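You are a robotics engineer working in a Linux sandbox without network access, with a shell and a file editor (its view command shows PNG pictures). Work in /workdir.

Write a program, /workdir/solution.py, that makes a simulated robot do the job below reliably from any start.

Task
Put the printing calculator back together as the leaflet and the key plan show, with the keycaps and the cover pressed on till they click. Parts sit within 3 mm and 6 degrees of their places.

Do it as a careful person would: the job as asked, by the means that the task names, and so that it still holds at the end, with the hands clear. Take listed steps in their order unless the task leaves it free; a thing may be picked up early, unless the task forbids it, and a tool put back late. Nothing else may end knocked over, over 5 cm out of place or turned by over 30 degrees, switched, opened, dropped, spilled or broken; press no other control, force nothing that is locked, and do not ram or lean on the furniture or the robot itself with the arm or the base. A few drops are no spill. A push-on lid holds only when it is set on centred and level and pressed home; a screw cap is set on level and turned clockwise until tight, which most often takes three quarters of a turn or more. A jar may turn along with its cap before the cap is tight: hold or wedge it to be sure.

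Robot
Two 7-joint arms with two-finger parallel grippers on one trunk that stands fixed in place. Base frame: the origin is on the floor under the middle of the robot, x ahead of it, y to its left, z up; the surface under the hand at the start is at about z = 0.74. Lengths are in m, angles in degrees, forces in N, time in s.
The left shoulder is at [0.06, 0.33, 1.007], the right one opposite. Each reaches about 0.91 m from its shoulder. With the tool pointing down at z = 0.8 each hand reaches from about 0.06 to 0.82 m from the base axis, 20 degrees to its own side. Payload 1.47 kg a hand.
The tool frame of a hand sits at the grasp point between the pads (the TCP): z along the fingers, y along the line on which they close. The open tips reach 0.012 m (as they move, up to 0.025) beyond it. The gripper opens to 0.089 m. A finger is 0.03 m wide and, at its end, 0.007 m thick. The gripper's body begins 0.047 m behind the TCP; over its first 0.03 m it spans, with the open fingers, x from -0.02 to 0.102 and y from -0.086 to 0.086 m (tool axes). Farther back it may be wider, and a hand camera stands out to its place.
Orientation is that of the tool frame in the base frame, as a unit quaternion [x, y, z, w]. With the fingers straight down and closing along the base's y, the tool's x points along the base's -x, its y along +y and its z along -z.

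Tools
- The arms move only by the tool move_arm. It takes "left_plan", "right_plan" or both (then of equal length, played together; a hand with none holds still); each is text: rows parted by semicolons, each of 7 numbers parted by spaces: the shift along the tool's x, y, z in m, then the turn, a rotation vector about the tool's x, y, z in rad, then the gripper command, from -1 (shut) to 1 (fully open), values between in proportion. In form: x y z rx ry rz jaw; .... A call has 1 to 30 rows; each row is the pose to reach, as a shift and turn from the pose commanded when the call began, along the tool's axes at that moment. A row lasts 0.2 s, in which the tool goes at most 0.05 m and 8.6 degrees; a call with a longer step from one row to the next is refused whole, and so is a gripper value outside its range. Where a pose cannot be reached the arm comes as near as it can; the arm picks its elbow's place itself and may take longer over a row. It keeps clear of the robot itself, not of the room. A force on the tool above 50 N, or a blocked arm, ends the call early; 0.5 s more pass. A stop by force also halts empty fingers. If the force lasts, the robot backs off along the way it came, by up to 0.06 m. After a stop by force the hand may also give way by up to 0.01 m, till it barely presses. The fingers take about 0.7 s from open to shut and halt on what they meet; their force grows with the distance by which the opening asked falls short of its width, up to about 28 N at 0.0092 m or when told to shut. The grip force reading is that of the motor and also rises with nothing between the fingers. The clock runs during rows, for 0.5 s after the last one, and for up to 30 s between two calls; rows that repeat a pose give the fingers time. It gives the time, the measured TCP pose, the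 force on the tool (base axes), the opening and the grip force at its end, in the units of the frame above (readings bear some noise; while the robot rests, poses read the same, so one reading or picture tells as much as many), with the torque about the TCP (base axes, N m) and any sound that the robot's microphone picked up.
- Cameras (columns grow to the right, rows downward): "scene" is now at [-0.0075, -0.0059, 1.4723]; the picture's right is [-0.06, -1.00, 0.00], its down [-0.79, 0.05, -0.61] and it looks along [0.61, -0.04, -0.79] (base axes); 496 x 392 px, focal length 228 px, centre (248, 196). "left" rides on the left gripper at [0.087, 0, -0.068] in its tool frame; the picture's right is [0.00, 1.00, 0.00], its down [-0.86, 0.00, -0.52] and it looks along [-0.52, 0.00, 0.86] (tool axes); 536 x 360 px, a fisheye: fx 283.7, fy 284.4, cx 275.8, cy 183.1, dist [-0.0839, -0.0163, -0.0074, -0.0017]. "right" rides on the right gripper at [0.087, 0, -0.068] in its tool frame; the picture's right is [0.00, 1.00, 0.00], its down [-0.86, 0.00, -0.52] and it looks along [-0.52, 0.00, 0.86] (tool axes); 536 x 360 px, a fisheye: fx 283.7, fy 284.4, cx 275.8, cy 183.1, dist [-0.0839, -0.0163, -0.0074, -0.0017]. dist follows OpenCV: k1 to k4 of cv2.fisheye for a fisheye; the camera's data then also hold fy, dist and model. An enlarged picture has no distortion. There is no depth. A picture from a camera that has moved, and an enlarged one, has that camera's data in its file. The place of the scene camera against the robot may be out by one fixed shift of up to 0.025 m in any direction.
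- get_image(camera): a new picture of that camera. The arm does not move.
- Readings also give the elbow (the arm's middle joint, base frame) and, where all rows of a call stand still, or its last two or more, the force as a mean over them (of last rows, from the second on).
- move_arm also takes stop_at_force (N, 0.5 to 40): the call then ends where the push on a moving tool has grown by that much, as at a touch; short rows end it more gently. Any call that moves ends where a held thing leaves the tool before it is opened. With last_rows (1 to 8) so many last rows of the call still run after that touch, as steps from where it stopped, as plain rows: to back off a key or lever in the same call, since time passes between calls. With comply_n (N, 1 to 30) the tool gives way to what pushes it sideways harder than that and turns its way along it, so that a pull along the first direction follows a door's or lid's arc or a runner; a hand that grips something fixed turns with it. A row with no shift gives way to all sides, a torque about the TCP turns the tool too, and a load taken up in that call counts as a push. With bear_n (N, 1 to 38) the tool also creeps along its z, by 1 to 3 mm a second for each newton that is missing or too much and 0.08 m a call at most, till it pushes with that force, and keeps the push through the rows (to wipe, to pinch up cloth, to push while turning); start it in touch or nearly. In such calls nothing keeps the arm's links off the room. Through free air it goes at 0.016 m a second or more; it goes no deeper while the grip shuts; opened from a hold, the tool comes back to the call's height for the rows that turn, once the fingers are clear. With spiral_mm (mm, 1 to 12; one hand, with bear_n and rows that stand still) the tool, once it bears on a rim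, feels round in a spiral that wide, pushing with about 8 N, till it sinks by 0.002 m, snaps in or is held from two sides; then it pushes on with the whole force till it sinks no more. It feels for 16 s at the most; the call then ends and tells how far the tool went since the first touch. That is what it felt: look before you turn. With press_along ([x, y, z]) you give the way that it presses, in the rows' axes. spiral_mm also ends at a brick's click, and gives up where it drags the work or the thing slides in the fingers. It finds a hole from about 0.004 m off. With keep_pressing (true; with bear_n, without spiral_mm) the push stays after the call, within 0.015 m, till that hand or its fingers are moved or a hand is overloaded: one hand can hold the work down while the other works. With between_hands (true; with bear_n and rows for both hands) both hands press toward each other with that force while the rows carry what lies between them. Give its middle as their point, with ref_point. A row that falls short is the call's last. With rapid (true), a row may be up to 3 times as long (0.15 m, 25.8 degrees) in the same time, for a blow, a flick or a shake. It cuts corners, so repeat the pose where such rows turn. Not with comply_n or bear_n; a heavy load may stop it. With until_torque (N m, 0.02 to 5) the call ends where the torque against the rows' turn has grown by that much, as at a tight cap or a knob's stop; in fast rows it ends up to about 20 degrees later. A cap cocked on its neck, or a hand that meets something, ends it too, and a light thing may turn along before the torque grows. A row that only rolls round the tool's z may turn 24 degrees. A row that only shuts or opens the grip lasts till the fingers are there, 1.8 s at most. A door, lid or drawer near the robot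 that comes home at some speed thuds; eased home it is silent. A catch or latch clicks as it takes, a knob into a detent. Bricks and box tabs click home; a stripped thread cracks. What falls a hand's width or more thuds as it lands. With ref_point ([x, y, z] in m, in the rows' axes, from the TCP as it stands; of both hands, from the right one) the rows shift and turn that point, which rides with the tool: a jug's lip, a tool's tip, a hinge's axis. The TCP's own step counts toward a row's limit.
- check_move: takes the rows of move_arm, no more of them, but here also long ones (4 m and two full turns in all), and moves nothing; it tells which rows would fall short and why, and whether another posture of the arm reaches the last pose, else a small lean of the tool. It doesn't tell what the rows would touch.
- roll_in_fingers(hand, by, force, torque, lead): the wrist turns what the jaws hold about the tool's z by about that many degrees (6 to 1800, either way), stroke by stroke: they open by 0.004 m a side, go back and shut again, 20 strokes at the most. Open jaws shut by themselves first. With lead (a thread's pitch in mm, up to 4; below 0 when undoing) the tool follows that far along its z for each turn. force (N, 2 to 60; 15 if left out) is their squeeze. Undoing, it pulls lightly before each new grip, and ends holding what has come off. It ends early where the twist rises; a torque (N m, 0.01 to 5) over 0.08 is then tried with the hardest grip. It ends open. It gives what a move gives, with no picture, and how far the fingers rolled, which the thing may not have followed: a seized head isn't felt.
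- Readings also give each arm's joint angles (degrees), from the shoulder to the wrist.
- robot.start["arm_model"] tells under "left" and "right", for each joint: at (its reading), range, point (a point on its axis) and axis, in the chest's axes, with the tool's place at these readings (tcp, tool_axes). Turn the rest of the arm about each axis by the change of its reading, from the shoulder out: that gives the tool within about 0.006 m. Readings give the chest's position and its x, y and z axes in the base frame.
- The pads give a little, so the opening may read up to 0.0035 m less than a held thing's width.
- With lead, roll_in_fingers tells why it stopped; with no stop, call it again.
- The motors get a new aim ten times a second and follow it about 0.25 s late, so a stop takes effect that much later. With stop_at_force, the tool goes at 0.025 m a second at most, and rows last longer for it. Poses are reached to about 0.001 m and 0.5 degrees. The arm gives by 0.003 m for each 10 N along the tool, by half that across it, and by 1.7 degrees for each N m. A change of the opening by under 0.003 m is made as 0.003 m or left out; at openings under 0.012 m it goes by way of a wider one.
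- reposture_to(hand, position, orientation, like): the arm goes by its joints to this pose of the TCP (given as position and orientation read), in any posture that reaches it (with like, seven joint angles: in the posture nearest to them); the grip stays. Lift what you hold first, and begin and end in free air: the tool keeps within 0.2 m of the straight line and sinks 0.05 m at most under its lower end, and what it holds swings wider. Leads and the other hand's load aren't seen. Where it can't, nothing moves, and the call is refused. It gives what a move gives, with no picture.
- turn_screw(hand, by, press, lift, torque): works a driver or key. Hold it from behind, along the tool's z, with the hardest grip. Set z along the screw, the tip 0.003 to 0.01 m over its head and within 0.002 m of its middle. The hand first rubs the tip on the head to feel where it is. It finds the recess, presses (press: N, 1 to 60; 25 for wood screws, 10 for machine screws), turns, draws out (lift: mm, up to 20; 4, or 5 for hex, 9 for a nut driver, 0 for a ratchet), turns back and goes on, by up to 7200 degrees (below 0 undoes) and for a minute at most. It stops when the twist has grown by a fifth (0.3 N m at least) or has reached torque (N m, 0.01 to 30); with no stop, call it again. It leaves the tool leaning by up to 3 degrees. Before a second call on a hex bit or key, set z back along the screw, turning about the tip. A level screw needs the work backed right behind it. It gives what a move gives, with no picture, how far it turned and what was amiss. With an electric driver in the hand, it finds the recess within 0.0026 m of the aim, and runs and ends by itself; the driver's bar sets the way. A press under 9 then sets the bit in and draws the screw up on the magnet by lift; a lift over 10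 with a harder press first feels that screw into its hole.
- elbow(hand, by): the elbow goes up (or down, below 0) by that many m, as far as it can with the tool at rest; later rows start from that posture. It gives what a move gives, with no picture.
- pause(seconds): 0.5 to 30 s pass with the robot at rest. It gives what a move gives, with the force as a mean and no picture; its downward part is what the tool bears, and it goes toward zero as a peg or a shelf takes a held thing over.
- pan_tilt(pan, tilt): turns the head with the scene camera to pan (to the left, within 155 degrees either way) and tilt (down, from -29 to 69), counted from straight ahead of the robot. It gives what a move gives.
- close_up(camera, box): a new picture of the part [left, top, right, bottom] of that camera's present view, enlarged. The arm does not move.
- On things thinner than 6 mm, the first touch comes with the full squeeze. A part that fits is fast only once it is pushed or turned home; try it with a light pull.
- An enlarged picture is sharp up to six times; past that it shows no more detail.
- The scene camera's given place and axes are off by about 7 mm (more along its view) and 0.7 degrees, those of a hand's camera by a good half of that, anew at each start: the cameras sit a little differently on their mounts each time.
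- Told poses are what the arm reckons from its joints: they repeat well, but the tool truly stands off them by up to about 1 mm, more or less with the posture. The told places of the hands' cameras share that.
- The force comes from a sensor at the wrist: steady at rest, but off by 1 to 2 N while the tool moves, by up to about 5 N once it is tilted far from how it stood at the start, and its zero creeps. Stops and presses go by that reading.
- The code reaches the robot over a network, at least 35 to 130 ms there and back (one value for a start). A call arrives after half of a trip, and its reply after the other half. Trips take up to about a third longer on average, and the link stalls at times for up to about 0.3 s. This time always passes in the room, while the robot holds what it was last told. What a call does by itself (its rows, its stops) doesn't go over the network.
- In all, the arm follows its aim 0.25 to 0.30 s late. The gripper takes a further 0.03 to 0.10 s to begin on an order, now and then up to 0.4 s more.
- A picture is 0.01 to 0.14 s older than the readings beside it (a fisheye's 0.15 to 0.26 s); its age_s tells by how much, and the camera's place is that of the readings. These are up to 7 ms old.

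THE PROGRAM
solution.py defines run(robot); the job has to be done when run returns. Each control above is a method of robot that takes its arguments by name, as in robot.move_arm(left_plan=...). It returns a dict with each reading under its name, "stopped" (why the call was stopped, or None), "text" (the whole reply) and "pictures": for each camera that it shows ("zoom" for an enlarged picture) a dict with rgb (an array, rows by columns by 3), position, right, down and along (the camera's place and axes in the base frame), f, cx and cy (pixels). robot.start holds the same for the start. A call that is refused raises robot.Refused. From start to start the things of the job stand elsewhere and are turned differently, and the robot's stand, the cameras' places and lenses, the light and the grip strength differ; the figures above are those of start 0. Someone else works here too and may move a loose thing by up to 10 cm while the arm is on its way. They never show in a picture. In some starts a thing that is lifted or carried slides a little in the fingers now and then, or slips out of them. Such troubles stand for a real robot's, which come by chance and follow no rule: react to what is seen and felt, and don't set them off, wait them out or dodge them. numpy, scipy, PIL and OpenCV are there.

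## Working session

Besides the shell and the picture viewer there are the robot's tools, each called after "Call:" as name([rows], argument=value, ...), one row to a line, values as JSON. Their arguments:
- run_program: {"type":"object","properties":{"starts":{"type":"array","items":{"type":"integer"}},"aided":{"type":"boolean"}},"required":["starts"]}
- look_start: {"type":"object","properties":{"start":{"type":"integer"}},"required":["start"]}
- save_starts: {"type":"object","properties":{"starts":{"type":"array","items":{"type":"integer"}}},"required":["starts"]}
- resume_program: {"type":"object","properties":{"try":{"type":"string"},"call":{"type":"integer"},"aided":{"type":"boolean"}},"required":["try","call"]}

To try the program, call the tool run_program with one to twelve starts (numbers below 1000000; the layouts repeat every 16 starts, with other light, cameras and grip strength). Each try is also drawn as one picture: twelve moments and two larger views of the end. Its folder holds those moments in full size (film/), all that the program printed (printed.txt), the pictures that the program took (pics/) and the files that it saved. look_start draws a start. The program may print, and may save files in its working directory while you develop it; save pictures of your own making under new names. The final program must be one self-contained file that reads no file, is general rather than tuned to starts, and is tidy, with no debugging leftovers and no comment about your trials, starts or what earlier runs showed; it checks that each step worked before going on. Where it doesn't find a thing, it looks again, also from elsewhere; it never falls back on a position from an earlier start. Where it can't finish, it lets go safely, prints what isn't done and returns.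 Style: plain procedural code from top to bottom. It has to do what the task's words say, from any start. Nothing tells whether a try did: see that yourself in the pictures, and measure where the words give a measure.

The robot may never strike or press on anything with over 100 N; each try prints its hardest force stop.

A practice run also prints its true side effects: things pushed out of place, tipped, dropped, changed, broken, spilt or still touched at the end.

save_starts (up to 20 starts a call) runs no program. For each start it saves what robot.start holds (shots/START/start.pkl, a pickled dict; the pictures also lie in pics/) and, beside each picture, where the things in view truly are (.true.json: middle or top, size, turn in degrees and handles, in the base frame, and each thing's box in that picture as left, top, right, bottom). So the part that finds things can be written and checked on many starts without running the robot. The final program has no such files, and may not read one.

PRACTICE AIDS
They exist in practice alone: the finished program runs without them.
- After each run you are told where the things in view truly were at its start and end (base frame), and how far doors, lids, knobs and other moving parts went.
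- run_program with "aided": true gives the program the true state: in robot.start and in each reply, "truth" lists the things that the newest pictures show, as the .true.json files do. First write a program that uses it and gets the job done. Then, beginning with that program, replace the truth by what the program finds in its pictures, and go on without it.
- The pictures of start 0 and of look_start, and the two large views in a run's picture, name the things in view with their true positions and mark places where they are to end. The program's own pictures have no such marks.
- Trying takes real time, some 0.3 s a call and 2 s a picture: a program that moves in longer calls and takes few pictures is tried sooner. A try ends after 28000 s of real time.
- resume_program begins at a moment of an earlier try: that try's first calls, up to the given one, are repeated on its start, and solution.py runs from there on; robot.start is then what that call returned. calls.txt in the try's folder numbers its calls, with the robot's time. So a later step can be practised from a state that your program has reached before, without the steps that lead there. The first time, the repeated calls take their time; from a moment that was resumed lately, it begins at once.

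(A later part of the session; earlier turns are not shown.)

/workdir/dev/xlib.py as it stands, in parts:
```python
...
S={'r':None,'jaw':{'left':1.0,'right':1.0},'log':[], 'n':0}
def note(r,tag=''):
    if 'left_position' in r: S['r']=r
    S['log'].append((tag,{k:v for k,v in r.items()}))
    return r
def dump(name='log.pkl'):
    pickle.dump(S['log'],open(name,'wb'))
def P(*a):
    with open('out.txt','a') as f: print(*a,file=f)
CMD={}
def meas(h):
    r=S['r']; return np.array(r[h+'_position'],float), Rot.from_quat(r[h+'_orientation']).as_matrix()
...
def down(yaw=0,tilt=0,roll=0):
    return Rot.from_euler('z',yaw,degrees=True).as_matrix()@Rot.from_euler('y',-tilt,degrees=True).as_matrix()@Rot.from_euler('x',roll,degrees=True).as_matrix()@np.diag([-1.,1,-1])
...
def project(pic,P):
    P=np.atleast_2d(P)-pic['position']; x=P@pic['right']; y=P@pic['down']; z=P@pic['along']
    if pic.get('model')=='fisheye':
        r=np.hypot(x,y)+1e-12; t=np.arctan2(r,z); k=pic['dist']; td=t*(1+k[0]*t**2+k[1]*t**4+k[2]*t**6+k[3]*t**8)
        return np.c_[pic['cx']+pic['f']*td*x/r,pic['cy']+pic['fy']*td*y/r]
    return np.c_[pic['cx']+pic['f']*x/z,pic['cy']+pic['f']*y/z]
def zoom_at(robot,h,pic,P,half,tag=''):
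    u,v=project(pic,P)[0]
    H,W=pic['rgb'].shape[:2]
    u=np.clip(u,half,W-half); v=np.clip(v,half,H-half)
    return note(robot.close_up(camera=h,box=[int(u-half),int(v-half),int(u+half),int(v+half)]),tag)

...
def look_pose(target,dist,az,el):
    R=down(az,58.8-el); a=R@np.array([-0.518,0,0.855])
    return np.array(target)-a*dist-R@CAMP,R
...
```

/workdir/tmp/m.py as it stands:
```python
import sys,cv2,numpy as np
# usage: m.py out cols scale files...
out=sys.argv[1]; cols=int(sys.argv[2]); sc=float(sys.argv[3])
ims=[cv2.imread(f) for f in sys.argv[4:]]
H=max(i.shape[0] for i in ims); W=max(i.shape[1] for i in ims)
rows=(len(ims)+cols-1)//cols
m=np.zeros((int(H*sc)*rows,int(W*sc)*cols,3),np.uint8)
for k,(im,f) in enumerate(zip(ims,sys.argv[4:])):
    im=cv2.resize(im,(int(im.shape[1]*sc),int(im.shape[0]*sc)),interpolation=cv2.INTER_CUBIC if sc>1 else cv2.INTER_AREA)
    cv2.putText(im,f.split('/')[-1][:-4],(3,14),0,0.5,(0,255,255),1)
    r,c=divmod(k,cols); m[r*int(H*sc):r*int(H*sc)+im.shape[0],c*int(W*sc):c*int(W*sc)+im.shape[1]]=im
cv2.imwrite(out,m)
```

Call:
run_program(starts=[7])

```text
start 7: the program ran to its end; ended at 67 s after 106 calls; force stops 0; side effects: none; picture: runs/005_start7/film.png
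truly, at the start (base frame, m): printing calculator middle [0.515, -0.059, 0.765], turned -94.0 degrees; platen roller middle [0.696, -0.147, 0.748], turned -122.0 degrees; ink cartridge middle [0.592, -0.205, 0.751], turned 81.0 degrees; tally roll middle [0.712, -0.306, 0.764], turned 167.0 degrees; number keycap middle [0.463, 0.064, 0.747], turned 62.0 degrees; number keycap middle [0.507, 0.066, 0.747], turned -137.0 degrees; number keycap middle [0.625, 0.212, 0.747], turned 132.0 degrees; number keycap middle [0.566, 0.234, 0.747], turned -42.0 degrees; number keycap middle [0.705, -0.024, 0.747], turned -104.0 degrees; number keycap middle [0.529, 0.183, 0.747], turned 172.0 degrees; number keycap middle [0.575, 0.179, 0.747], turned 155.0 degrees; number keycap middle [0.557, 0.071, 0.747], turned 71.0 degrees; number keycap middle [0.356, -0.064, 0.747], turned 130.0 degrees; number keycap middle [0.458, 0.287, 0.747], turned -84.0 degrees; number keycap middle [0.619, 0.321, 0.747], turned -28.0 degrees; number keycap middle [0.419, 0.113, 0.747], turned -147.0 degrees
truly, at the end (base frame, m): printing calculator middle [0.515, -0.059, 0.765], turned -94.0 degrees; platen roller middle [0.696, -0.147, 0.748], turned -122.0 degrees; ink cartridge middle [0.592, -0.205, 0.751], turned 81.0 degrees; tally roll middle [0.712, -0.306, 0.764], turned 167.0 degrees; number keycap middle [0.463, 0.064, 0.747], turned 62.0 degrees; number keycap middle [0.507, 0.066, 0.747], turned -137.0 degrees; number keycap middle [0.625, 0.212, 0.747], turned 132.0 degrees; number keycap middle [0.566, 0.234, 0.747], turned -42.0 degrees; number keycap middle [0.705, -0.024, 0.747], turned -104.0 degrees; number keycap middle [0.529, 0.183, 0.747], turned 172.0 degrees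; number keycap middle [0.575, 0.179, 0.747], turned 155.0 degrees; number keycap middle [0.557, 0.071, 0.747], turned 71.0 degrees; number keycap middle [0.356, -0.064, 0.747], turned 130.0 degrees; number keycap middle [0.458, 0.287, 0.747], turned -84.0 degrees; number keycap middle [0.619, 0.321, 0.747], turned -28.0 degrees; number keycap middle [0.419, 0.113, 0.747], turned -147.0 degrees
```

```bash
cd /workdir; d=$(ls -d runs/* | tail -1); cat $d/out.txt; ls $d/pics/*zoom.png | wc -l
```

```text
l left err mm [-0.3  0.3  0. ] deg [-0.11  0.11 -0.11] None F [0.2, 0.0, 0.1] gap 0.0887 0.1 t 2.0
a right err mm [0.  0.6 0.7] deg [-0.23  0.11 -0.11] None F [0.2, 0.0, 0.1] gap 0.0887 0.0 t 3.8
[0.45, -0.0598, 0.9507] [0.001, 1.0, -0.001, -0.001]
[0.45, -0.0598, 0.9507] [0.001, 1.0, -0.001, 0.0]
[0.45, -0.0598, 0.9507] [0.001, 1.0, -0.001, 0.0]
calc right err mm [0.1 0.6 0.5] deg [ 0.17 -0.08  0.2 ] None F [-0.1, 0.2, -0.2] gap 0.0887 0.1 t 8.9
calc right err mm [-0.5  0.7  0.3] deg [ 0.03  0.13 -0.13] None F [0.2, 0.1, 0.3] gap 0.0887 0.0 t 11.3
calc right err mm [-0.4  0.7  0.5] deg [ 0.05  0.17 -0.03] None F [0.7, -0.4, -0.1] gap 0.0887 0.0 t 13.6
calc right err mm [-14.8  16.5  -7.9] deg [  1.39  -4.99 -13.15] None F [0.3, -0.2, 0.0] gap 0.0887 0.1 t 15.8
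calc right err mm [-58.8  73.3  17. ] deg [-11.59   5.37 -57.83] None F [0.3, -0.3, 0.1] gap 0.0887 0.0 t 17.1
calc right err mm [ 2.  41.8  1.9] deg [-11.54   5.44 -57.79] None F [0.2, 0.2, 0.1] gap 0.0887 0.0 t 19.5
calc right err mm [-5.6 18.   1.2] deg [-11.55   4.55 -65.14] None F [0.2, -0.1, 0.2] gap 0.0887 0.0 t 21.9
calc right err mm [-17.4  -5.1   0.7] deg [ -13.92   -0.64 -109.76] None F [0.2, 0.4, 0.0] gap 0.0887 0.2 t 23.2
calc right err mm [43.3 -8.3 -1.2] deg [  10.52   14.18 -110.87] None F [0.2, 0.2, 0.2] gap 0.0887 0.1 t 24.6
calc right err mm [ 27.6 -68.6 -10.5] deg [  10.35   14.37 -110.88] None F [-0.3, 0.5, 0.5] gap 0.0887 0.1 t 28.6
a right err mm [-38.7 200.5  18.6] deg [  10.68   13.93 -110.9 ] None F [-0.4, 0.4, 0.4] gap 0.0887 0.1 t 32.2
cart right err mm [-289.7   89.1  -20.3] deg [  10.36   14.18 -110.81] None F [0.3, 0.0, 0.1] gap 0.0887 0.3 t 34.5
cart right err mm [-150.2  154.4    1.4] deg [  10.8    14.41 -110.96] None F [-0.1, 0.0, 0.2] gap 0.0887 0.1 t 37.1
cart right err mm [-274.9  200.    -4.7] deg [  10.34   14.31 -110.97] None F [0.5, -0.1, 0.2] gap 0.0887 0.1 t 40.8
platen right err mm [-365.3  -85.7  -50.3] deg [  10.96   14.28 -110.97] None F [0.1, -0.2, 0.3] gap 0.0887 0.2 t 44.4
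platen right err mm [-258.3  -41.7  -34.5] deg [  10.66   14.4  -111.03] None F [0.0, 0.0, 0.4] gap 0.0887 0.1 t 46.8
roll right err mm [-482.7  116.9  -44.3] deg [  -1.96    9.78 -115.98] None F [0.0, -0.1, 0.5] gap 0.0887 0.2 t 48.8
roll right err mm [-379.6  181.5  -41.4] deg [  -2.1     9.7  -115.95] None F [0.0, 0.3, 0.1] gap 0.0887 0.0 t 51.1
cover right err mm [-336.1  336.1  -28.9] deg [  -1.91    9.66 -116.  ] None F [0.0, -0.2, 0.4] gap 0.0887 0.1 t 53.5
cover right err mm [-195.5  420.6  -23.5] deg [   1.63   12.1  -116.08] None F [-0.1, 0.2, 0.1] gap 0.0887 0.0 t 56.0
cover right err mm [-255.6  483.4  -23.9] deg [  7.82 -12.39 159.78] None F [0.0, 0.2, -0.1] gap 0.0887 0.2 t 57.0
a right err mm [ 57.5 331.1 -50.4] deg [  7.98 -12.38 159.85] None F [0.0, 0.4, 0.2] gap 0.0887 0.1 t 60.3
key left err mm [-0.3 -0.1 -0.1] deg [ 0.03 -0.02  0.11] None F [0.2, 0.1, 0.0] gap 0.0887 0.1 t 62.9
key left err mm [-0.   0.7  0.2] deg [ 0.14  0.25 -0.14] None F [0.4, -0.1, -0.2] gap 0.0887 0.1 t 65.2
key left err mm [ 0.2  0.2 -0.3] deg [-0.06  0.05  0.09] None F [0.4, -0.1, -0.3] gap 0.0887 0.0 t 67.2
53
```

```bash
cd /workdir; cat > tmp/k1.py <<'E'
import pickle,numpy as np
from scipy.spatial.transform import Rotation as Rot
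np.set_printoptions(precision=3,suppress=True,linewidth=160)
L=pickle.load(open('runs/005_start7/log.pkl','rb'))
st=L[0][1]; AM=st['arm_model']; chest=np.array(st['chest position'])
def fk(h,q):
    m=AM[h]; R=np.eye(3); t=np.zeros(3)
    for a,p,d in zip(m['axis'],m['point'],np.radians(np.array(q)-m['at'])):
        a=np.array(a)/np.linalg.norm(a); Rj=Rot.from_rotvec(a*d).as_matrix()
        t=t+R@(np.array(p)-Rj@p); R=R@Rj
    return R@m['tcp']+t+chest, R@np.array(m['tool_axes']).T
for tag,r in L:
    if 'right_position' in r:
        h='left' if tag in('l','key') else 'right'
        p,R=fk(h,r[h+'_joint angles'])
        print(tag,(p-r[h+'_position'])*1000,np.degrees(Rot.from_matrix(R@Rot.from_quat(r[h+'_orientation']).as_matrix().T).magnitude()).round(2),r[h+'_joint angles'],r[h+'_elbow'])
for tag,r in L:
    if 'right_position' in r and r['right_joint angles'][6]<-170: print(r['text'][-700:]); break
E
python3 tmp/k1.py
```

```text
start [0.476 0.319 0.118] 0.09 [78.4, -36.3, -46.8, 126.9, -26.2, 80.8, -137.6] [0.068, -0.4789, 1.264]
l [0.523 0.502 0.195] 0.17 [40.5, -36.3, -45.1, 124.4, -24.9, 83.7, -175.5] [-0.0251, 0.452, 1.2651]
a [-0.207  0.028  0.05 ] 0.07 [95.7, 4.2, -62.1, 117.3, 4.1, 61.0, -148.3] [0.1019, -0.2789, 1.2971]
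 [-0.164  0.114 -0.133] 0.1 [95.7, 4.1, -62.1, 117.4, 4.0, 60.9, -148.2] [0.102, -0.2799, 1.2981]
 [-0.164  0.114 -0.133] 0.11 [95.7, 4.1, -62.1, 117.4, 4.0, 60.9, -148.2] [0.102, -0.2799, 1.2981]
 [-0.164  0.114 -0.133] 0.11 [95.7, 4.1, -62.1, 117.4, 4.0, 60.9, -148.2] [0.102, -0.2799, 1.2981]
calc [ 0.111 -0.148  0.002] 0.1 [50.0, 47.5, -44.4, 68.2, 37.5, 101.7, -168.3] [0.243, -0.1689, 1.177]
calc [0.344 0.052 0.08 ] 0.07 [101.0, 18.1, -70.0, 120.7, 19.1, 51.4, -155.2] [0.0882, -0.2141, 1.28]
calc [0.393 0.081 0.296] 0.18 [142.2, 27.5, -93.7, 149.0, 8.6, 14.7, -131.5] [-0.012, -0.208, 1.2691]
calc [0.017 0.45  0.022] 0.06 [174.7, 6.2, -141.5, 144.8, 1.0, 21.6, -175.3] [0.0719, -0.2981, 1.3031]
calc [-0.038  0.793  0.037] 0.12 [174.5, 5.9, -141.4, 144.7, 1.1, 21.4, -175.9] [0.074, -0.2979, 1.3029]
calc [ 0.128 -0.478 -0.323] 0.12 [174.9, -34.9, -131.6, 89.8, -24.4, 81.0, -160.1] [0.2589, -0.3079, 1.2271]
calc [ 0.129 -0.08   0.03 ] 0.12 [165.4, -92.7, -63.4, 83.3, -88.9, 127.2, -175.2] [0.3561, -0.3591, 1.017]
calc [ 0.096  0.047 -0.253] 0.08 [165.6, -92.5, -63.7, 83.1, -88.9, 127.2, -175.3] [0.3561, -0.3578, 1.018]
calc [ 0.036  0.194 -0.094] 0.15 [166.2, -92.2, -63.9, 82.1, -88.5, 127.5, -175.3] [0.3561, -0.3541, 1.0189]
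calc [ 0.252 -0.199  0.068] 0.06 [144.1, -98.3, -69.9, 87.7, -63.9, 102.8, -98.7] [0.326, -0.4619, 0.9819]
a [ 0.375 -0.511 -0.052] 0.09 [142.7, -73.3, -66.5, 116.6, -63.8, 87.3, 17.3] [0.308, -0.4581, 1.1111]
cart [ 0.541  0.175 -0.18 ] 0.05 [81.4, -95.3, -104.9, 167.7, -107.0, 49.2, 12.4] [0.066, -0.6251, 0.9661]
cart [-0.147 -0.076 -0.22 ] 0.12 [149.0, -75.0, -85.8, 116.6, -63.9, 93.3, 25.0] [0.3291, -0.4301, 1.087]
cart [-0.3    0.134  0.009] 0.09 [136.4, -76.6, -76.9, 153.8, -92.6, 89.3, -34.6] [0.2999, -0.488, 1.0858]
platen [-0.088 -0.043 -0.029] 0.06 [61.3, -96.0, -106.4, 162.5, -84.2, 56.1, -29.6] [-0.0351, -0.6081, 0.9621]
platen [ 0.775 -0.495  0.35 ] 0.15 [114.9, -76.7, -86.3, 136.5, -68.5, 81.2, 20.5] [0.2272, -0.566, 1.078]
roll [ 0.56   0.226 -0.048] 0.08 [53.9, -92.8, -95.1, 181.1, -82.8, 65.3, -9.4] [-0.0701, -0.597, 0.988]
roll [ 0.517 -0.053  0.038] 0.05 [128.3, -71.7, -82.6, 142.7, -61.2, 86.4, 24.5] [0.272, -0.514, 1.105]
cover [ 0.283  0.189 -0.37 ] 0.13 [114.1, -83.8, -92.8, 164.5, -106.2, 53.4, 42.6] [0.2268, -0.575, 1.036]
cover [ 0.847 -0.342 -0.201] 0.12 [175.4, -77.4, -92.0, 101.6, -59.7, 100.5, 31.8] [0.3501, -0.2998, 1.069]
cover [ 0.175 -0.138 -0.246] 0.07 [175.3, -75.4, -93.1, 102.8, -59.0, 98.9, 30.1] [0.3481, -0.3009, 1.0781]
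a [-0.442  0.556  0.553] 0.08 [133.8, -60.3, -73.0, 109.7, -49.2, 86.6, 88.8] [0.2672, -0.474, 1.1649]
key [-0.176  0.565  0.081] 0.09 [134.1, -47.5, -116.9, 102.0, -31.9, 87.0, -149.6] [0.2551, 0.4641, 1.1871]
key [-0.137  0.022 -0.192] 0.08 [87.3, -24.8, -82.1, 145.1, -39.7, 42.0, -138.1] [0.106, 0.4489, 1.276]
key [-0.213  0.175 -0.099] 0.13 [53.4, -18.5, -55.3, 163.1, -114.3, 17.3, -68.6] [0.056, 0.4079, 1.294]
]
left_elbow: [-0.0252, 0.4512, 1.2649]
right_position: [0.4481, -0.0877, 0.8814]
right_orientation: [-0.239, 0.957, 0.025, 0.161]
right_contact_force: [0.3, -0.2, 0.0]
right_torque: [0.03, 0.04, 0.02]
right_finger_gap: 0.0887
right_grasp_force: 0.1
right_joint angles: [174.7, 6.2, -141.5, 144.8, 1.0, 21.6, -175.3]
right_elbow: [0.0719, -0.2981, 1.3031]
right hand out of reach, approached as far as the arm can: row 5 (row 5: joint 1, 7 at its end (1 is at the shoulder); short by 0.01 m and 6.0 degrees)
right joints allow a turn about the tool's z of: [360.0, 0.0]
chest position: [0.0001, -0.0, 1.007]
chest axes: [[1.0, 0.0, 0.0], [0.0, 1.0, 0.0], [0.0, 0.0, 1.0]]
head pan, tilt: [-7.0, 45.7]
```

```bash
cd /workdir; cat >> dev/xlib.py <<'E'

def axis_rot(a,t):
    K=np.array([[0,-a[2],a[1]],[a[2],0,-a[0]],[-a[1],a[0],0]])
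    return np.eye(3)+np.sin(t)*K+(1-np.cos(t))*K@K
def fk(h,q):
    m=S['am'][h]; R=np.eye(3); t=S['chest'].copy(); A=[];O=[]
    for a,p,d in zip(m['axis'],m['point'],q-np.radians(m['at'])):
        a=np.array(a)/np.linalg.norm(a); Rj=axis_rot(a,d); A.append(R@a); O.append(R@p+t)
        t=t+R@(p-Rj@p); R=R@Rj
    p=R@m['tcp']+t; A=np.array(A)
    return p,R@np.array(m['tool_axes']).T,np.vstack([np.cross(A,p-np.array(O)).T,A.T])
def ik(h,p,R):
    m=S['am'][h]; lim=np.radians(m['range']); lo=lim[:,0]+0.12; hi=lim[:,1]-0.12
    sh=np.array(m['point'][0])+S['chest']; w=p-0.247*R[:,2]-sh; az=np.arctan2(w[1],w[0])*m['axis'][0][2]
    best=None
    for q7 in (-2.0,0,2.0):
        q0=np.array([az,0.2,0,1.5,0,1.3,q7]); q=q0.copy()
        for it in range(60):
            pp,RR,J=fk(h,q); e=np.r_[p-pp,0.25*Rot.from_matrix(R@RR.T).as_rotvec()]; J[3:]*=0.25
            Jp=J.T@np.linalg.inv(J@J.T+1e-4*np.eye(6))
            g=np.array([az-q[0],0,-q[2],0,-0.3*q[4],0,-4*np.sign(q[6])*max(0,abs(q[6])-2.6)])*(0.3 if it<45 else 0)
            dq=Jp@e+g-Jp@(J@g); dq*=min(1,0.4/(np.abs(dq).max()+1e-9)); q=np.clip(q+dq,lo,hi)
        err=np.linalg.norm(e)
        c=err*1000+abs(q[2])+0.3*abs(q[4])
        if best is None or c<best[0]: best=(c,err,q)
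    return best[2] if best[1]<3e-4 else None
def init(robot):
    note(robot.start,'start'); S['am']=robot.start['arm_model']; S['chest']=np.array(robot.start['chest position'])
def jump(robot,h,p,R,tag=''):
    p=np.array(p,float); q=ik(h,p,R)
    if q is None: P(tag,'no ik'); return None
    try: r=note(robot.reposture_to(hand=h,position=[float(v) for v in p],orientation=[float(v) for v in Rot.from_matrix(R).as_quat()],like=[float(v) for v in np.degrees(q)]),tag)
    except robot.Refused as e:
        P(tag,'refused',e); return None
    CMD[h]=(p,R); p1,R1=meas(h)
    P(tag,h,'jump err',np.round((p1-p)*1000,1),np.round(np.degrees(Rot.from_matrix(R1@R.T).as_rotvec()),2),r['stopped'],np.degrees(q).round(),r[h+'_joint angles'],'t',r['time'])
    return r
def look(robot,h,target,dist,az,el,halves=(60,),tag='',pts=None):
    p,R=look_pose(target,dist,az,el)
    if not jump(robot,h,p,R,tag=tag): return None
    note(robot.pause(seconds=0.5))
    pic=note(robot.get_image(camera=h),tag+'_full')['pictures'][h]
    for hf in halves:
        for q in (pts or [target]): zoom_at(robot,h,pic,np.array(q),hf,tag)
    return pic
E
cat > dev/e2.py <<'E'
def run(robot):
    init(robot)
    r=jump(robot,'left',[0.30,0.55,1.05],down(-20),tag='l')
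    P(r['text'])
    C=np.array([0.515,-0.059,0.765]); Rc=Rot.from_euler('z',-94,degrees=True).as_matrix()
    W=lambda x,y,z:C+Rc@np.array([x,y,z])
    for az,el in ((-4,85),(-4,55),(-4,28),(-50,45),(-94,35),(-94,70),(-140,70),(176,60),(176,85),(86,85),(86,55),(86,28)):
        pic=look(robot,'right',W(0,0.0,0),0.25,az,el,halves=(),tag='calc')
        if pic is None: continue
        zoom_at(robot,'right',pic,W(0,0,0),150,'calc_all')
        for q in (W(-0.035,-0.055,0),W(0.035,0.035,0),W(-0.04,0.07,0)):
            zoom_at(robot,'right',pic,q,65,'calc_part')
    r=jump(robot,'right',[0.45,-0.2,0.98],down(-10),tag='a')
    for name,q,views in (('cart',[0.592,-0.205,0.751],((-9,88),(-9,35),(81,40))),('platen',[0.696,-0.147,0.748],((0,75),(-20,45))),('roll',[0.712,-0.306,0.764],((-30,75),(-13,45))),('cover',[0.565,-0.37,0.755],((-30,88),(-30,30),(85,40),(180,70)))):
        for az,el in views:
            look(robot,'right',q,0.22,az,el,halves=(120 if name=='cover' else 65 if name!='cart' else 40,),tag=name)
    dump()
E
cat dev/xlib.py dev/e2.py > solution.py
```

```text
(no output)
```

Call:
run_program(starts=[7], aided=true)

```text
start 7: the program ran to its end; ended at 93 s after 122 calls; force stops 0; side effects: none; picture: runs/006_start7/film.png
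truly, at the start (base frame, m): printing calculator middle [0.515, -0.059, 0.765], turned -94.0 degrees; platen roller middle [0.696, -0.147, 0.748], turned -122.0 degrees; ink cartridge middle [0.592, -0.205, 0.751], turned 81.0 degrees; tally roll middle [0.712, -0.306, 0.764], turned 167.0 degrees; number keycap middle [0.463, 0.064, 0.747], turned 62.0 degrees; number keycap middle [0.507, 0.066, 0.747], turned -137.0 degrees; number keycap middle [0.625, 0.212, 0.747], turned 132.0 degrees; number keycap middle [0.566, 0.234, 0.747], turned -42.0 degrees; number keycap middle [0.705, -0.024, 0.747], turned -104.0 degrees; number keycap middle [0.529, 0.183, 0.747], turned 172.0 degrees; number keycap middle [0.575, 0.179, 0.747], turned 155.0 degrees; number keycap middle [0.557, 0.071, 0.747], turned 71.0 degrees; number keycap middle [0.356, -0.064, 0.747], turned 130.0 degrees; number keycap middle [0.458, 0.287, 0.747], turned -84.0 degrees; number keycap middle [0.619, 0.321, 0.747], turned -28.0 degrees; number keycap middle [0.419, 0.113, 0.747], turned -147.0 degrees
truly, at the end (base frame, m): printing calculator middle [0.515, -0.059, 0.765], turned -94.0 degrees; platen roller middle [0.696, -0.147, 0.748], turned -122.0 degrees; ink cartridge middle [0.592, -0.205, 0.751], turned 81.0 degrees; tally roll middle [0.712, -0.306, 0.764], turned 167.0 degrees; number keycap middle [0.463, 0.064, 0.747], turned 62.0 degrees; number keycap middle [0.507, 0.066, 0.747], turned -137.0 degrees; number keycap middle [0.625, 0.212, 0.747], turned 132.0 degrees; number keycap middle [0.566, 0.234, 0.747], turned -42.0 degrees; number keycap middle [0.705, -0.024, 0.747], turned -104.0 degrees; number keycap middle [0.529, 0.183, 0.747], turned 172.0 degrees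; number keycap middle [0.575, 0.179, 0.747], turned 155.0 degrees; number keycap middle [0.557, 0.071, 0.747], turned 71.0 degrees; number keycap middle [0.356, -0.064, 0.747], turned 130.0 degrees; number keycap middle [0.458, 0.287, 0.747], turned -84.0 degrees; number keycap middle [0.619, 0.321, 0.747], turned -28.0 degrees; number keycap middle [0.419, 0.113, 0.747], turned -147.0 degrees
```

```bash
cd /workdir; d=$(ls -d runs/* | tail -1); grep -v '^left_\|^right_\|^chest' $d/out.txt | cut -c1-200; ls $d/pics/*zoom.png | wc -l
```

```text
l left jump err [ 0.  -0.2  0.1] [-0.23  0.04  0.19] None [-43. -30.  -0. 131.   0.  79. 117.] [-44.0, -30.0, 1.1, 131.1, 0.7, 79.0, 117.0] t 6.2
time: 6.2
head pan, tilt: [-7.0, 45.7]
calc right jump err [-0.1  0.  -0.4] [-0.01  0.06 -0.12] None [  21.   39.    4.   69.   10.   95. -152.] [21.0, 39.3, 4.4, 69.3, 9.7, 94.6, -152.2] t 8.8
calc right jump err [-0.6  0.1  0.6] [ 0.13 -0.1   0.11] None [  35.    5.   -0.  122.   -3.   50. -139.] [31.0, 5.0, 4.3, 121.9, -3.7, 50.0, -138.5] t 12.3
calc right jump err [-0.1  0.5 -0.4] [ 0.08 -0.2   0.22] None [ 48.  -4.  -4. 146. -55.  28. -85.] [35.9, -4.4, 8.1, 145.9, -54.6, 27.0, -84.9] t 15.9
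calc right jump err [-0.   0.5 -0. ] [-0.09  0.16  0.05] None [ 45.  15.  -1. 111. -16.  56. -77.] [43.5, 15.2, 0.7, 110.3, -16.7, 56.9, -76.4] t 19.1
calc right jump err [ 0.2  0.  -0. ] [ 0.12  0.13 -0.09] None [ 46.  44.  -2.  66. -14.  88. -39.] [45.6, 44.5, -1.3, 66.2, -14.5, 87.8, -38.5] t 22.5
calc right jump err [-0.6 -0.1  0.3] [-0.08 -0.19  0.15] None [ 28.  11.   1. 113.  12.  50. -65.] [27.4, 11.4, 1.4, 113.4, 11.9, 49.6, -64.6] t 25.9
calc right jump err [-0.1 -0.6 -0.5] [-0.07  0.07 -0.07] None [ 30.  10.   0. 117.   3.  42. -11.] [33.5, 9.6, -3.2, 117.3, 3.5, 42.2, -11.9] t 29.5
calc right jump err [ 0.5 -0.   0.1] [ 0.05  0.05 -0.13] None [ 29.  20.  -0. 101.  -1.  58.  33.] [28.8, 19.8, -0.1, 100.8, -0.6, 58.5, 33.1] t 32.9
calc right jump err [ 0.1 -0.  -0.2] [-0.23  0.08 -0.05] None [ 39.   0.  -3. 132. -34.  31.  67.] [39.3, 0.6, -2.9, 132.3, -33.7, 31.2, 67.1] t 36.1
calc right jump err [-0.   0.6  0.3] [ 0.1   0.1  -0.19] None [ 42.  32.  -2.  82. -17.  86. 139.] [42.3, 32.2, -1.7, 81.2, -17.3, 85.8, 138.9] t 40.0
calc right jump err [-0.3  0.3  0.3] [ 0.01  0.06 -0.13] None [ 24.   8.   0. 117.   4.  52. 116.] [25.4, 8.3, -0.8, 117.4, 4.4, 52.5, 116.1] t 43.2
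calc right jump err [ 0.2 -0.7 -0.6] [ 0.04 -0.2  -0.17] None [  6.   6.   3. 131.  45.  44.  70.] [11.7, 6.3, -2.3, 131.1, 45.7, 44.5, 69.7] t 46.6
a right jump err [0.  0.1 0.5] [-0.09  0.24  0.02] None [  19.  -12.   -1.  127.   -0.   64. -151.] [19.0, -11.5, -0.5, 126.9, -0.1, 64.8, -151.5] t 53.5
cart right jump err [ 0.3 -0.2  0.2] [ 0.27 -0.06  0.04] None [   3.   57.   11.   46.    1.  104. -159.] [3.4, 57.3, 10.8, 46.4, 0.9, 104.3, -159.6] t 56.0
cart right jump err [-0.1  0.1 -0. ] [-0.02 -0.03  0.21] None [  20.    3.   -4.  142.  -37.   16. -121.] [16.2, 3.4, 0.1, 141.6, -37.3, 16.5, -120.6] t 60.0
cart right jump err [ 0.3 -0.3  0.1] [ 0.05 -0.11  0.19] None [ -2.  17.   3. 117.  25.  46.  82.] [0.9, 16.8, -0.4, 116.6, 26.3, 46.4, 81.1] t 66.2
platen no ik
platen right jump err [-0.1  0.  -0.1] [0.12 0.14 0.06] None [  23.   28.   -2.  101.  -12.   41. -130.] [22.7, 28.2, -1.5, 100.6, -12.5, 41.7, -129.9] t 72.6
roll no ik
roll right jump err [-0.2 -0.2 -0. ] [0.19 0.14 0.07] None [   0.   22.    5.  108.  -10.   37. -156.] [-0.5, 22.1, 5.4, 108.1, -9.8, 37.3, -155.6] t 75.5
cover right jump err [ 0.1 -0.4  0.2] [ 0.05 -0.08 -0.07] None [ -17.   43.   10.   70.    4.   94. -159.] [-17.1, 43.1, 10.2, 70.4, 3.7, 94.2, -158.6] t 78.8
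cover right jump err [-0.1 -0.1  0.2] [-0.21 -0.02  0.05] None [  4.  -4.  -5. 150. -60.  16. -94.] [-2.3, -3.6, 1.8, 149.8, -59.9, 16.0, -94.9] t 82.7
cover right jump err [-0.   0.2  0.1] [-0.14 -0.05 -0.1 ] None [-21.  18.   2. 112.  21.  56.  63.] [-17.7, 18.1, -0.9, 112.5, 22.5, 56.0, 62.7] t 88.0
cover right jump err [-0.1  0.5 -0. ] [-0.23 -0.05 -0.02] None [ -5.   7.   0. 127.   2.  34.  -6.] [-5.7, 7.3, 1.1, 127.4, 1.1, 34.1, -5.5] t 91.6
57
```

```bash
cd /workdir
d=runs/006_start7/pics; ls $d | grep zoom.png | tr '\n' ' '; python3 tmp/m.py tmp/a.png 3 1 $(ls $d/*zoom.png | tail -9)
```

```text
006_zoom.png 007_zoom.png 008_zoom.png 009_zoom.png 014_zoom.png 015_zoom.png 016_zoom.png 017_zoom.png 021_zoom.png 022_zoom.png 023_zoom.png 025_zoom.png 029_zoom.png 030_zoom.png 031_zoom.png 032_zoom.png 037_zoom.png 038_zoom.png 039_zoom.png 040_zoom.png 044_zoom.png 045_zoom.png 046_zoom.png 047_zoom.png 052_zoom.png 053_zoom.png 054_zoom.png 055_zoom.png 060_zoom.png 061_zoom.png 062_zoom.png 063_zoom.png 067_zoom.png 068_zoom.png 069_zoom.png 070_zoom.png 075_zoom.png 076_zoom.png 077_zoom.png 078_zoom.png 082_zoom.png 083_zoom.png 084_zoom.png 085_zoom.png 090_zoom.png 091_zoom.png 092_zoom.png 093_zoom.png 099_zoom.png 104_zoom.png 109_zoom.png 114_zoom.png 118_zoom.png 123_zoom.png 128_zoom.png 133_zoom.png 137_zoom.png 
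```

View /workdir/tmp/a.png

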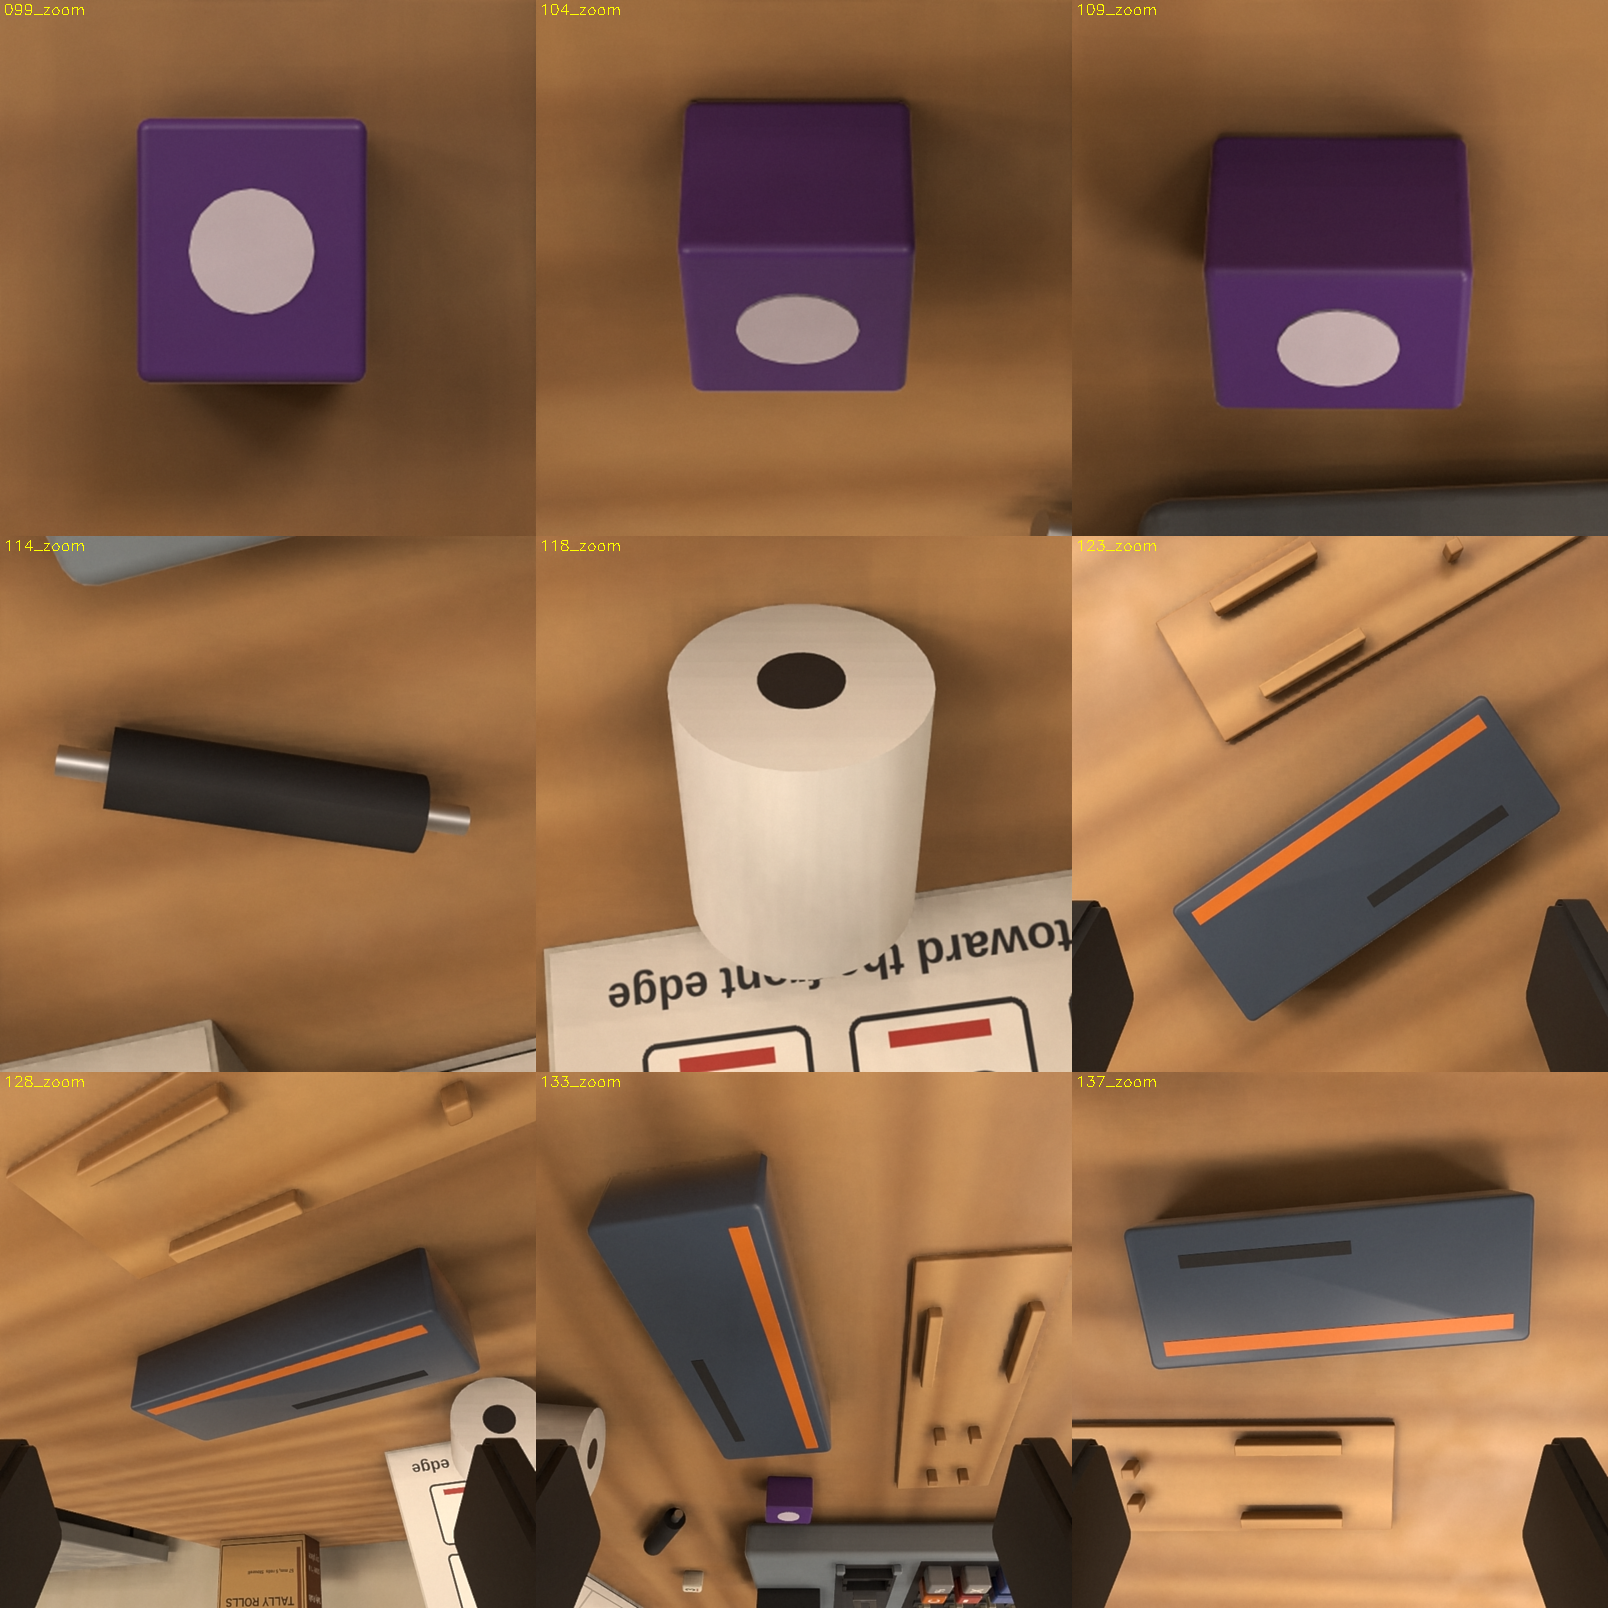

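```bash
cd /workdir; d=runs/006_start7/pics; python3 tmp/m.py tmp/a.png 3 1 $d/0{06,21,37,22,23,25,38,39,40}_zoom.png
```

```text
(no output)
```

View /workdir/tmp/a.png

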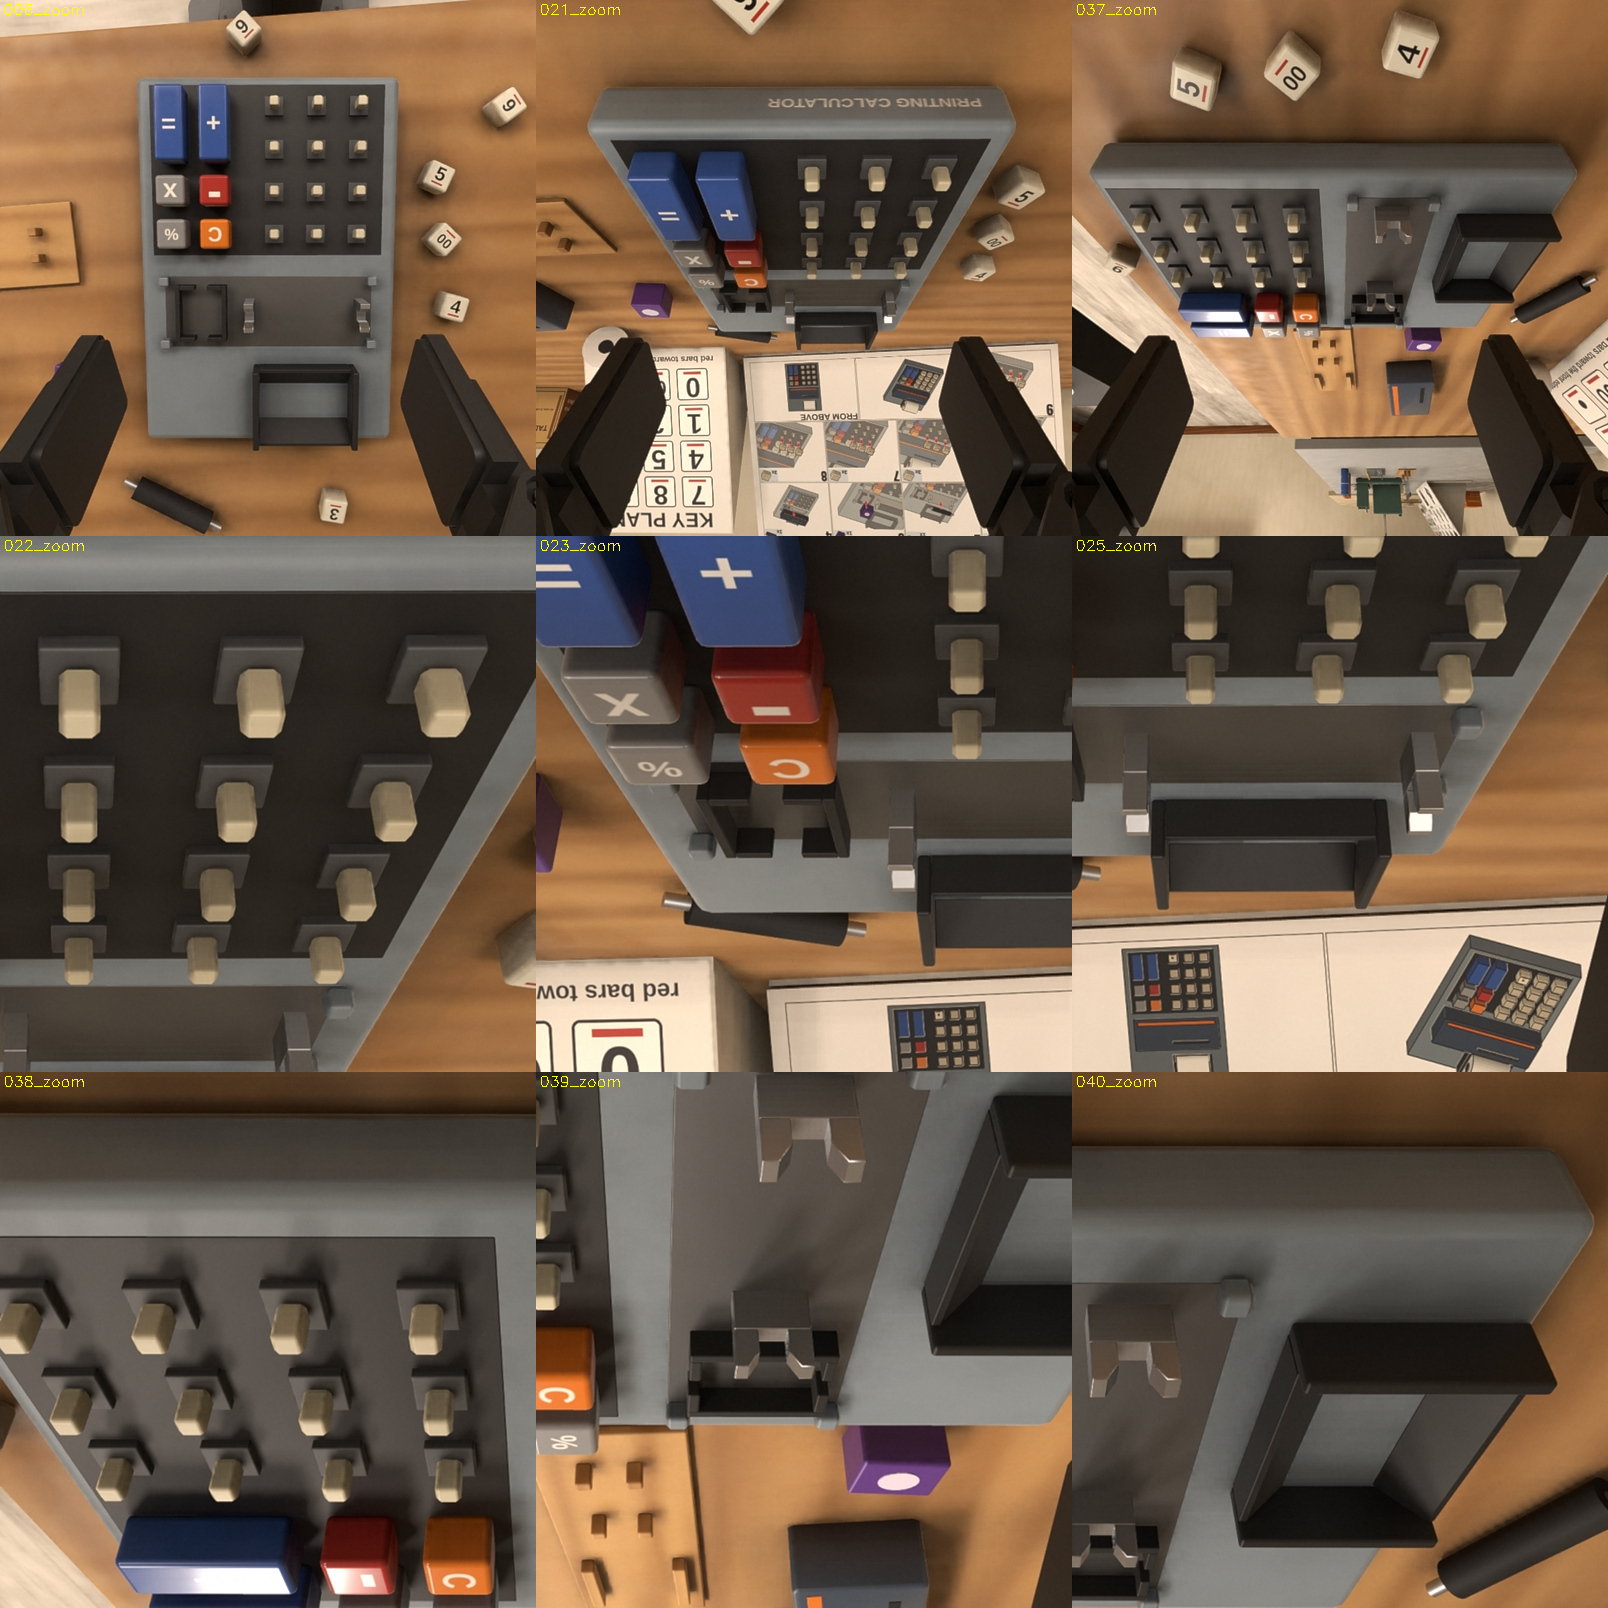

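```bash
cd /workdir; cat > tmp/ba.py <<'E'
import pickle,numpy as np,cv2,sys
sys.path.insert(0,'dev')
from xlib import project
from scipy.spatial.transform import Rotation as Rot
from scipy.optimize import least_squares
np.set_printoptions(precision=4,suppress=True,linewidth=160)
L=pickle.load(open('runs/006_start7/log.pkl','rb'))
views=[];vi=-1
for tag,r in L:
    if tag=='calc_full': vi+=1
    if tag in('calc_all','calc_part'): views.append((vi,tag,r['pictures']['zoom']))
C=np.array([0.515,-0.059,0.74]); Rc=Rot.from_euler('z',-94,degrees=True).as_matrix()
def adj(pic,x):
    R=np.c_[pic['right'],pic['down'],pic['along']]; R=Rot.from_matrix(R).as_matrix()
    q=dict(pic); q['position']=pic['position']+R@x[:3]; R=R@Rot.from_rotvec(x[3:6]).as_matrix()
    q['right'],q['down'],q['along']=R.T; return q
def stems(g): return np.array([[g[0]+i*g[2],g[1]+j*g[3],g[4]] for j in range(4) for i in range(3)])
g=np.array([-0.062,-0.104,0.028,0.028,0.033])
obs=[]
for k,(vi,tag,pic) in enumerate(views):
    im=pic['rgb'].astype(float)
    m=((im[...,0]>95)&(im[...,0]-im[...,2]>22)&(im[...,1]>0.8*im[...,0])&(im[...,2]>0.5*im[...,0])).astype(np.uint8)
    m=cv2.morphologyEx(m,cv2.MORPH_OPEN,np.ones((3,3)))
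    n,lab,st,cen=cv2.connectedComponentsWithStats(m)
    W=C+stems(g)@Rc.T; uv=project(pic,W); s=pic['f']/((W-pic['position'])@pic['along'])
    for i in range(12):
        d=np.linalg.norm(cen[1:]-uv[i],axis=1)
        if n<2: continue
        j=d.argmin()+1; x,y,w,h,a=st[j]
        if d[j-1]<0.009*s[i] and 20e-6<a/s[i]**2<90e-6 and x>0 and y>0 and x+w<536 and y+h<536: obs.append((k,i,cen[j]+0.5,s[i]))
print(len(obs))
def res(x):
    out=[]
    Rc2=Rot.from_euler('z',-94+x[11],degrees=True).as_matrix()
    W=C+stems(x[6:11])@Rc2.T
    P={k:project(adj(adj(views[k][2],x[:6]),x[12+6*views[k][0]:18+6*views[k][0]]),W) for k in {o[0] for o in obs}}
    for k,i,c,s in obs: out+=list((P[k][i]-c)/s*1000/0.15)
    pr=x[12:].reshape(-1,6)/[0.0005,0.0005,0.0005,0.001,0.001,0.001]
    return np.r_[out,pr.ravel()]
x0=np.r_[np.zeros(6),g,0,np.zeros(72)]
s=least_squares(res,x0,loss='soft_l1',x_scale=1e-3)
x=s.x; print('he',x[:3]*1000,np.degrees(x[3:6]),'grid',x[6:11]*1000,x[11]); print(np.median(np.abs(res(x)[:2*len(obs)]))*0.15)
print(x[12:].reshape(-1,6)*[1000,1000,1000,57.3,57.3,57.3])
Rc2=Rot.from_euler('z',-94+x[11],degrees=True).as_matrix()
out=[]
for vi,tag,pic in views:
    q=adj(adj(pic,x[:6]),x[12+6*vi:18+6*vi])
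    q['position']=Rc2.T@(q['position']-C)
    for a in('right','down','along'): q[a]=Rc2.T@q[a]
    out.append((vi,tag,q))
pickle.dump(out,open('tmp/calviews.pkl','wb'))
E
python3 tmp/ba.py
```

```text
277
he [  2.1973   0.6306 147.0825] [ 0.1819 -0.7923  1.1301] grid [-24.5142 -42.729   11.0321  11.074   31.1056] -1.1422866117102912
0.12602541008572182
[[ 0.2756  0.0445  0.2438 -0.0183  0.0462 -0.0222]
 [-0.0343 -0.0352 -0.4505 -0.0323  0.0085 -0.0183]
 [-0.0805 -0.0153 -0.2331  0.0423 -0.0932  0.0296]
 [-0.0602  0.1458 -0.5895 -0.0033  0.1418  0.0261]
 [ 0.0534  1.5341  0.2283  0.9692 -0.0234  0.0084]
 [ 0.0593 -0.2243  0.8543  0.0343 -0.0007 -0.0006]
 [-0.0468 -0.3223  0.0233  0.013   0.0065  0.0235]
 [-0.1347 -0.0702  0.0751  0.0225 -0.0087 -0.0955]
 [ 0.1095 -0.1276 -0.0305  0.0089 -0.0144  0.0223]
 [ 0.4487  0.2761 -0.0181 -0.0197  0.0055 -0.0004]
 [-0.2943 -0.6427  0.2343 -0.5111  0.0077 -0.0728]
 [-0.206   0.2346 -0.2081 -0.0525 -0.0252  0.0396]]
```

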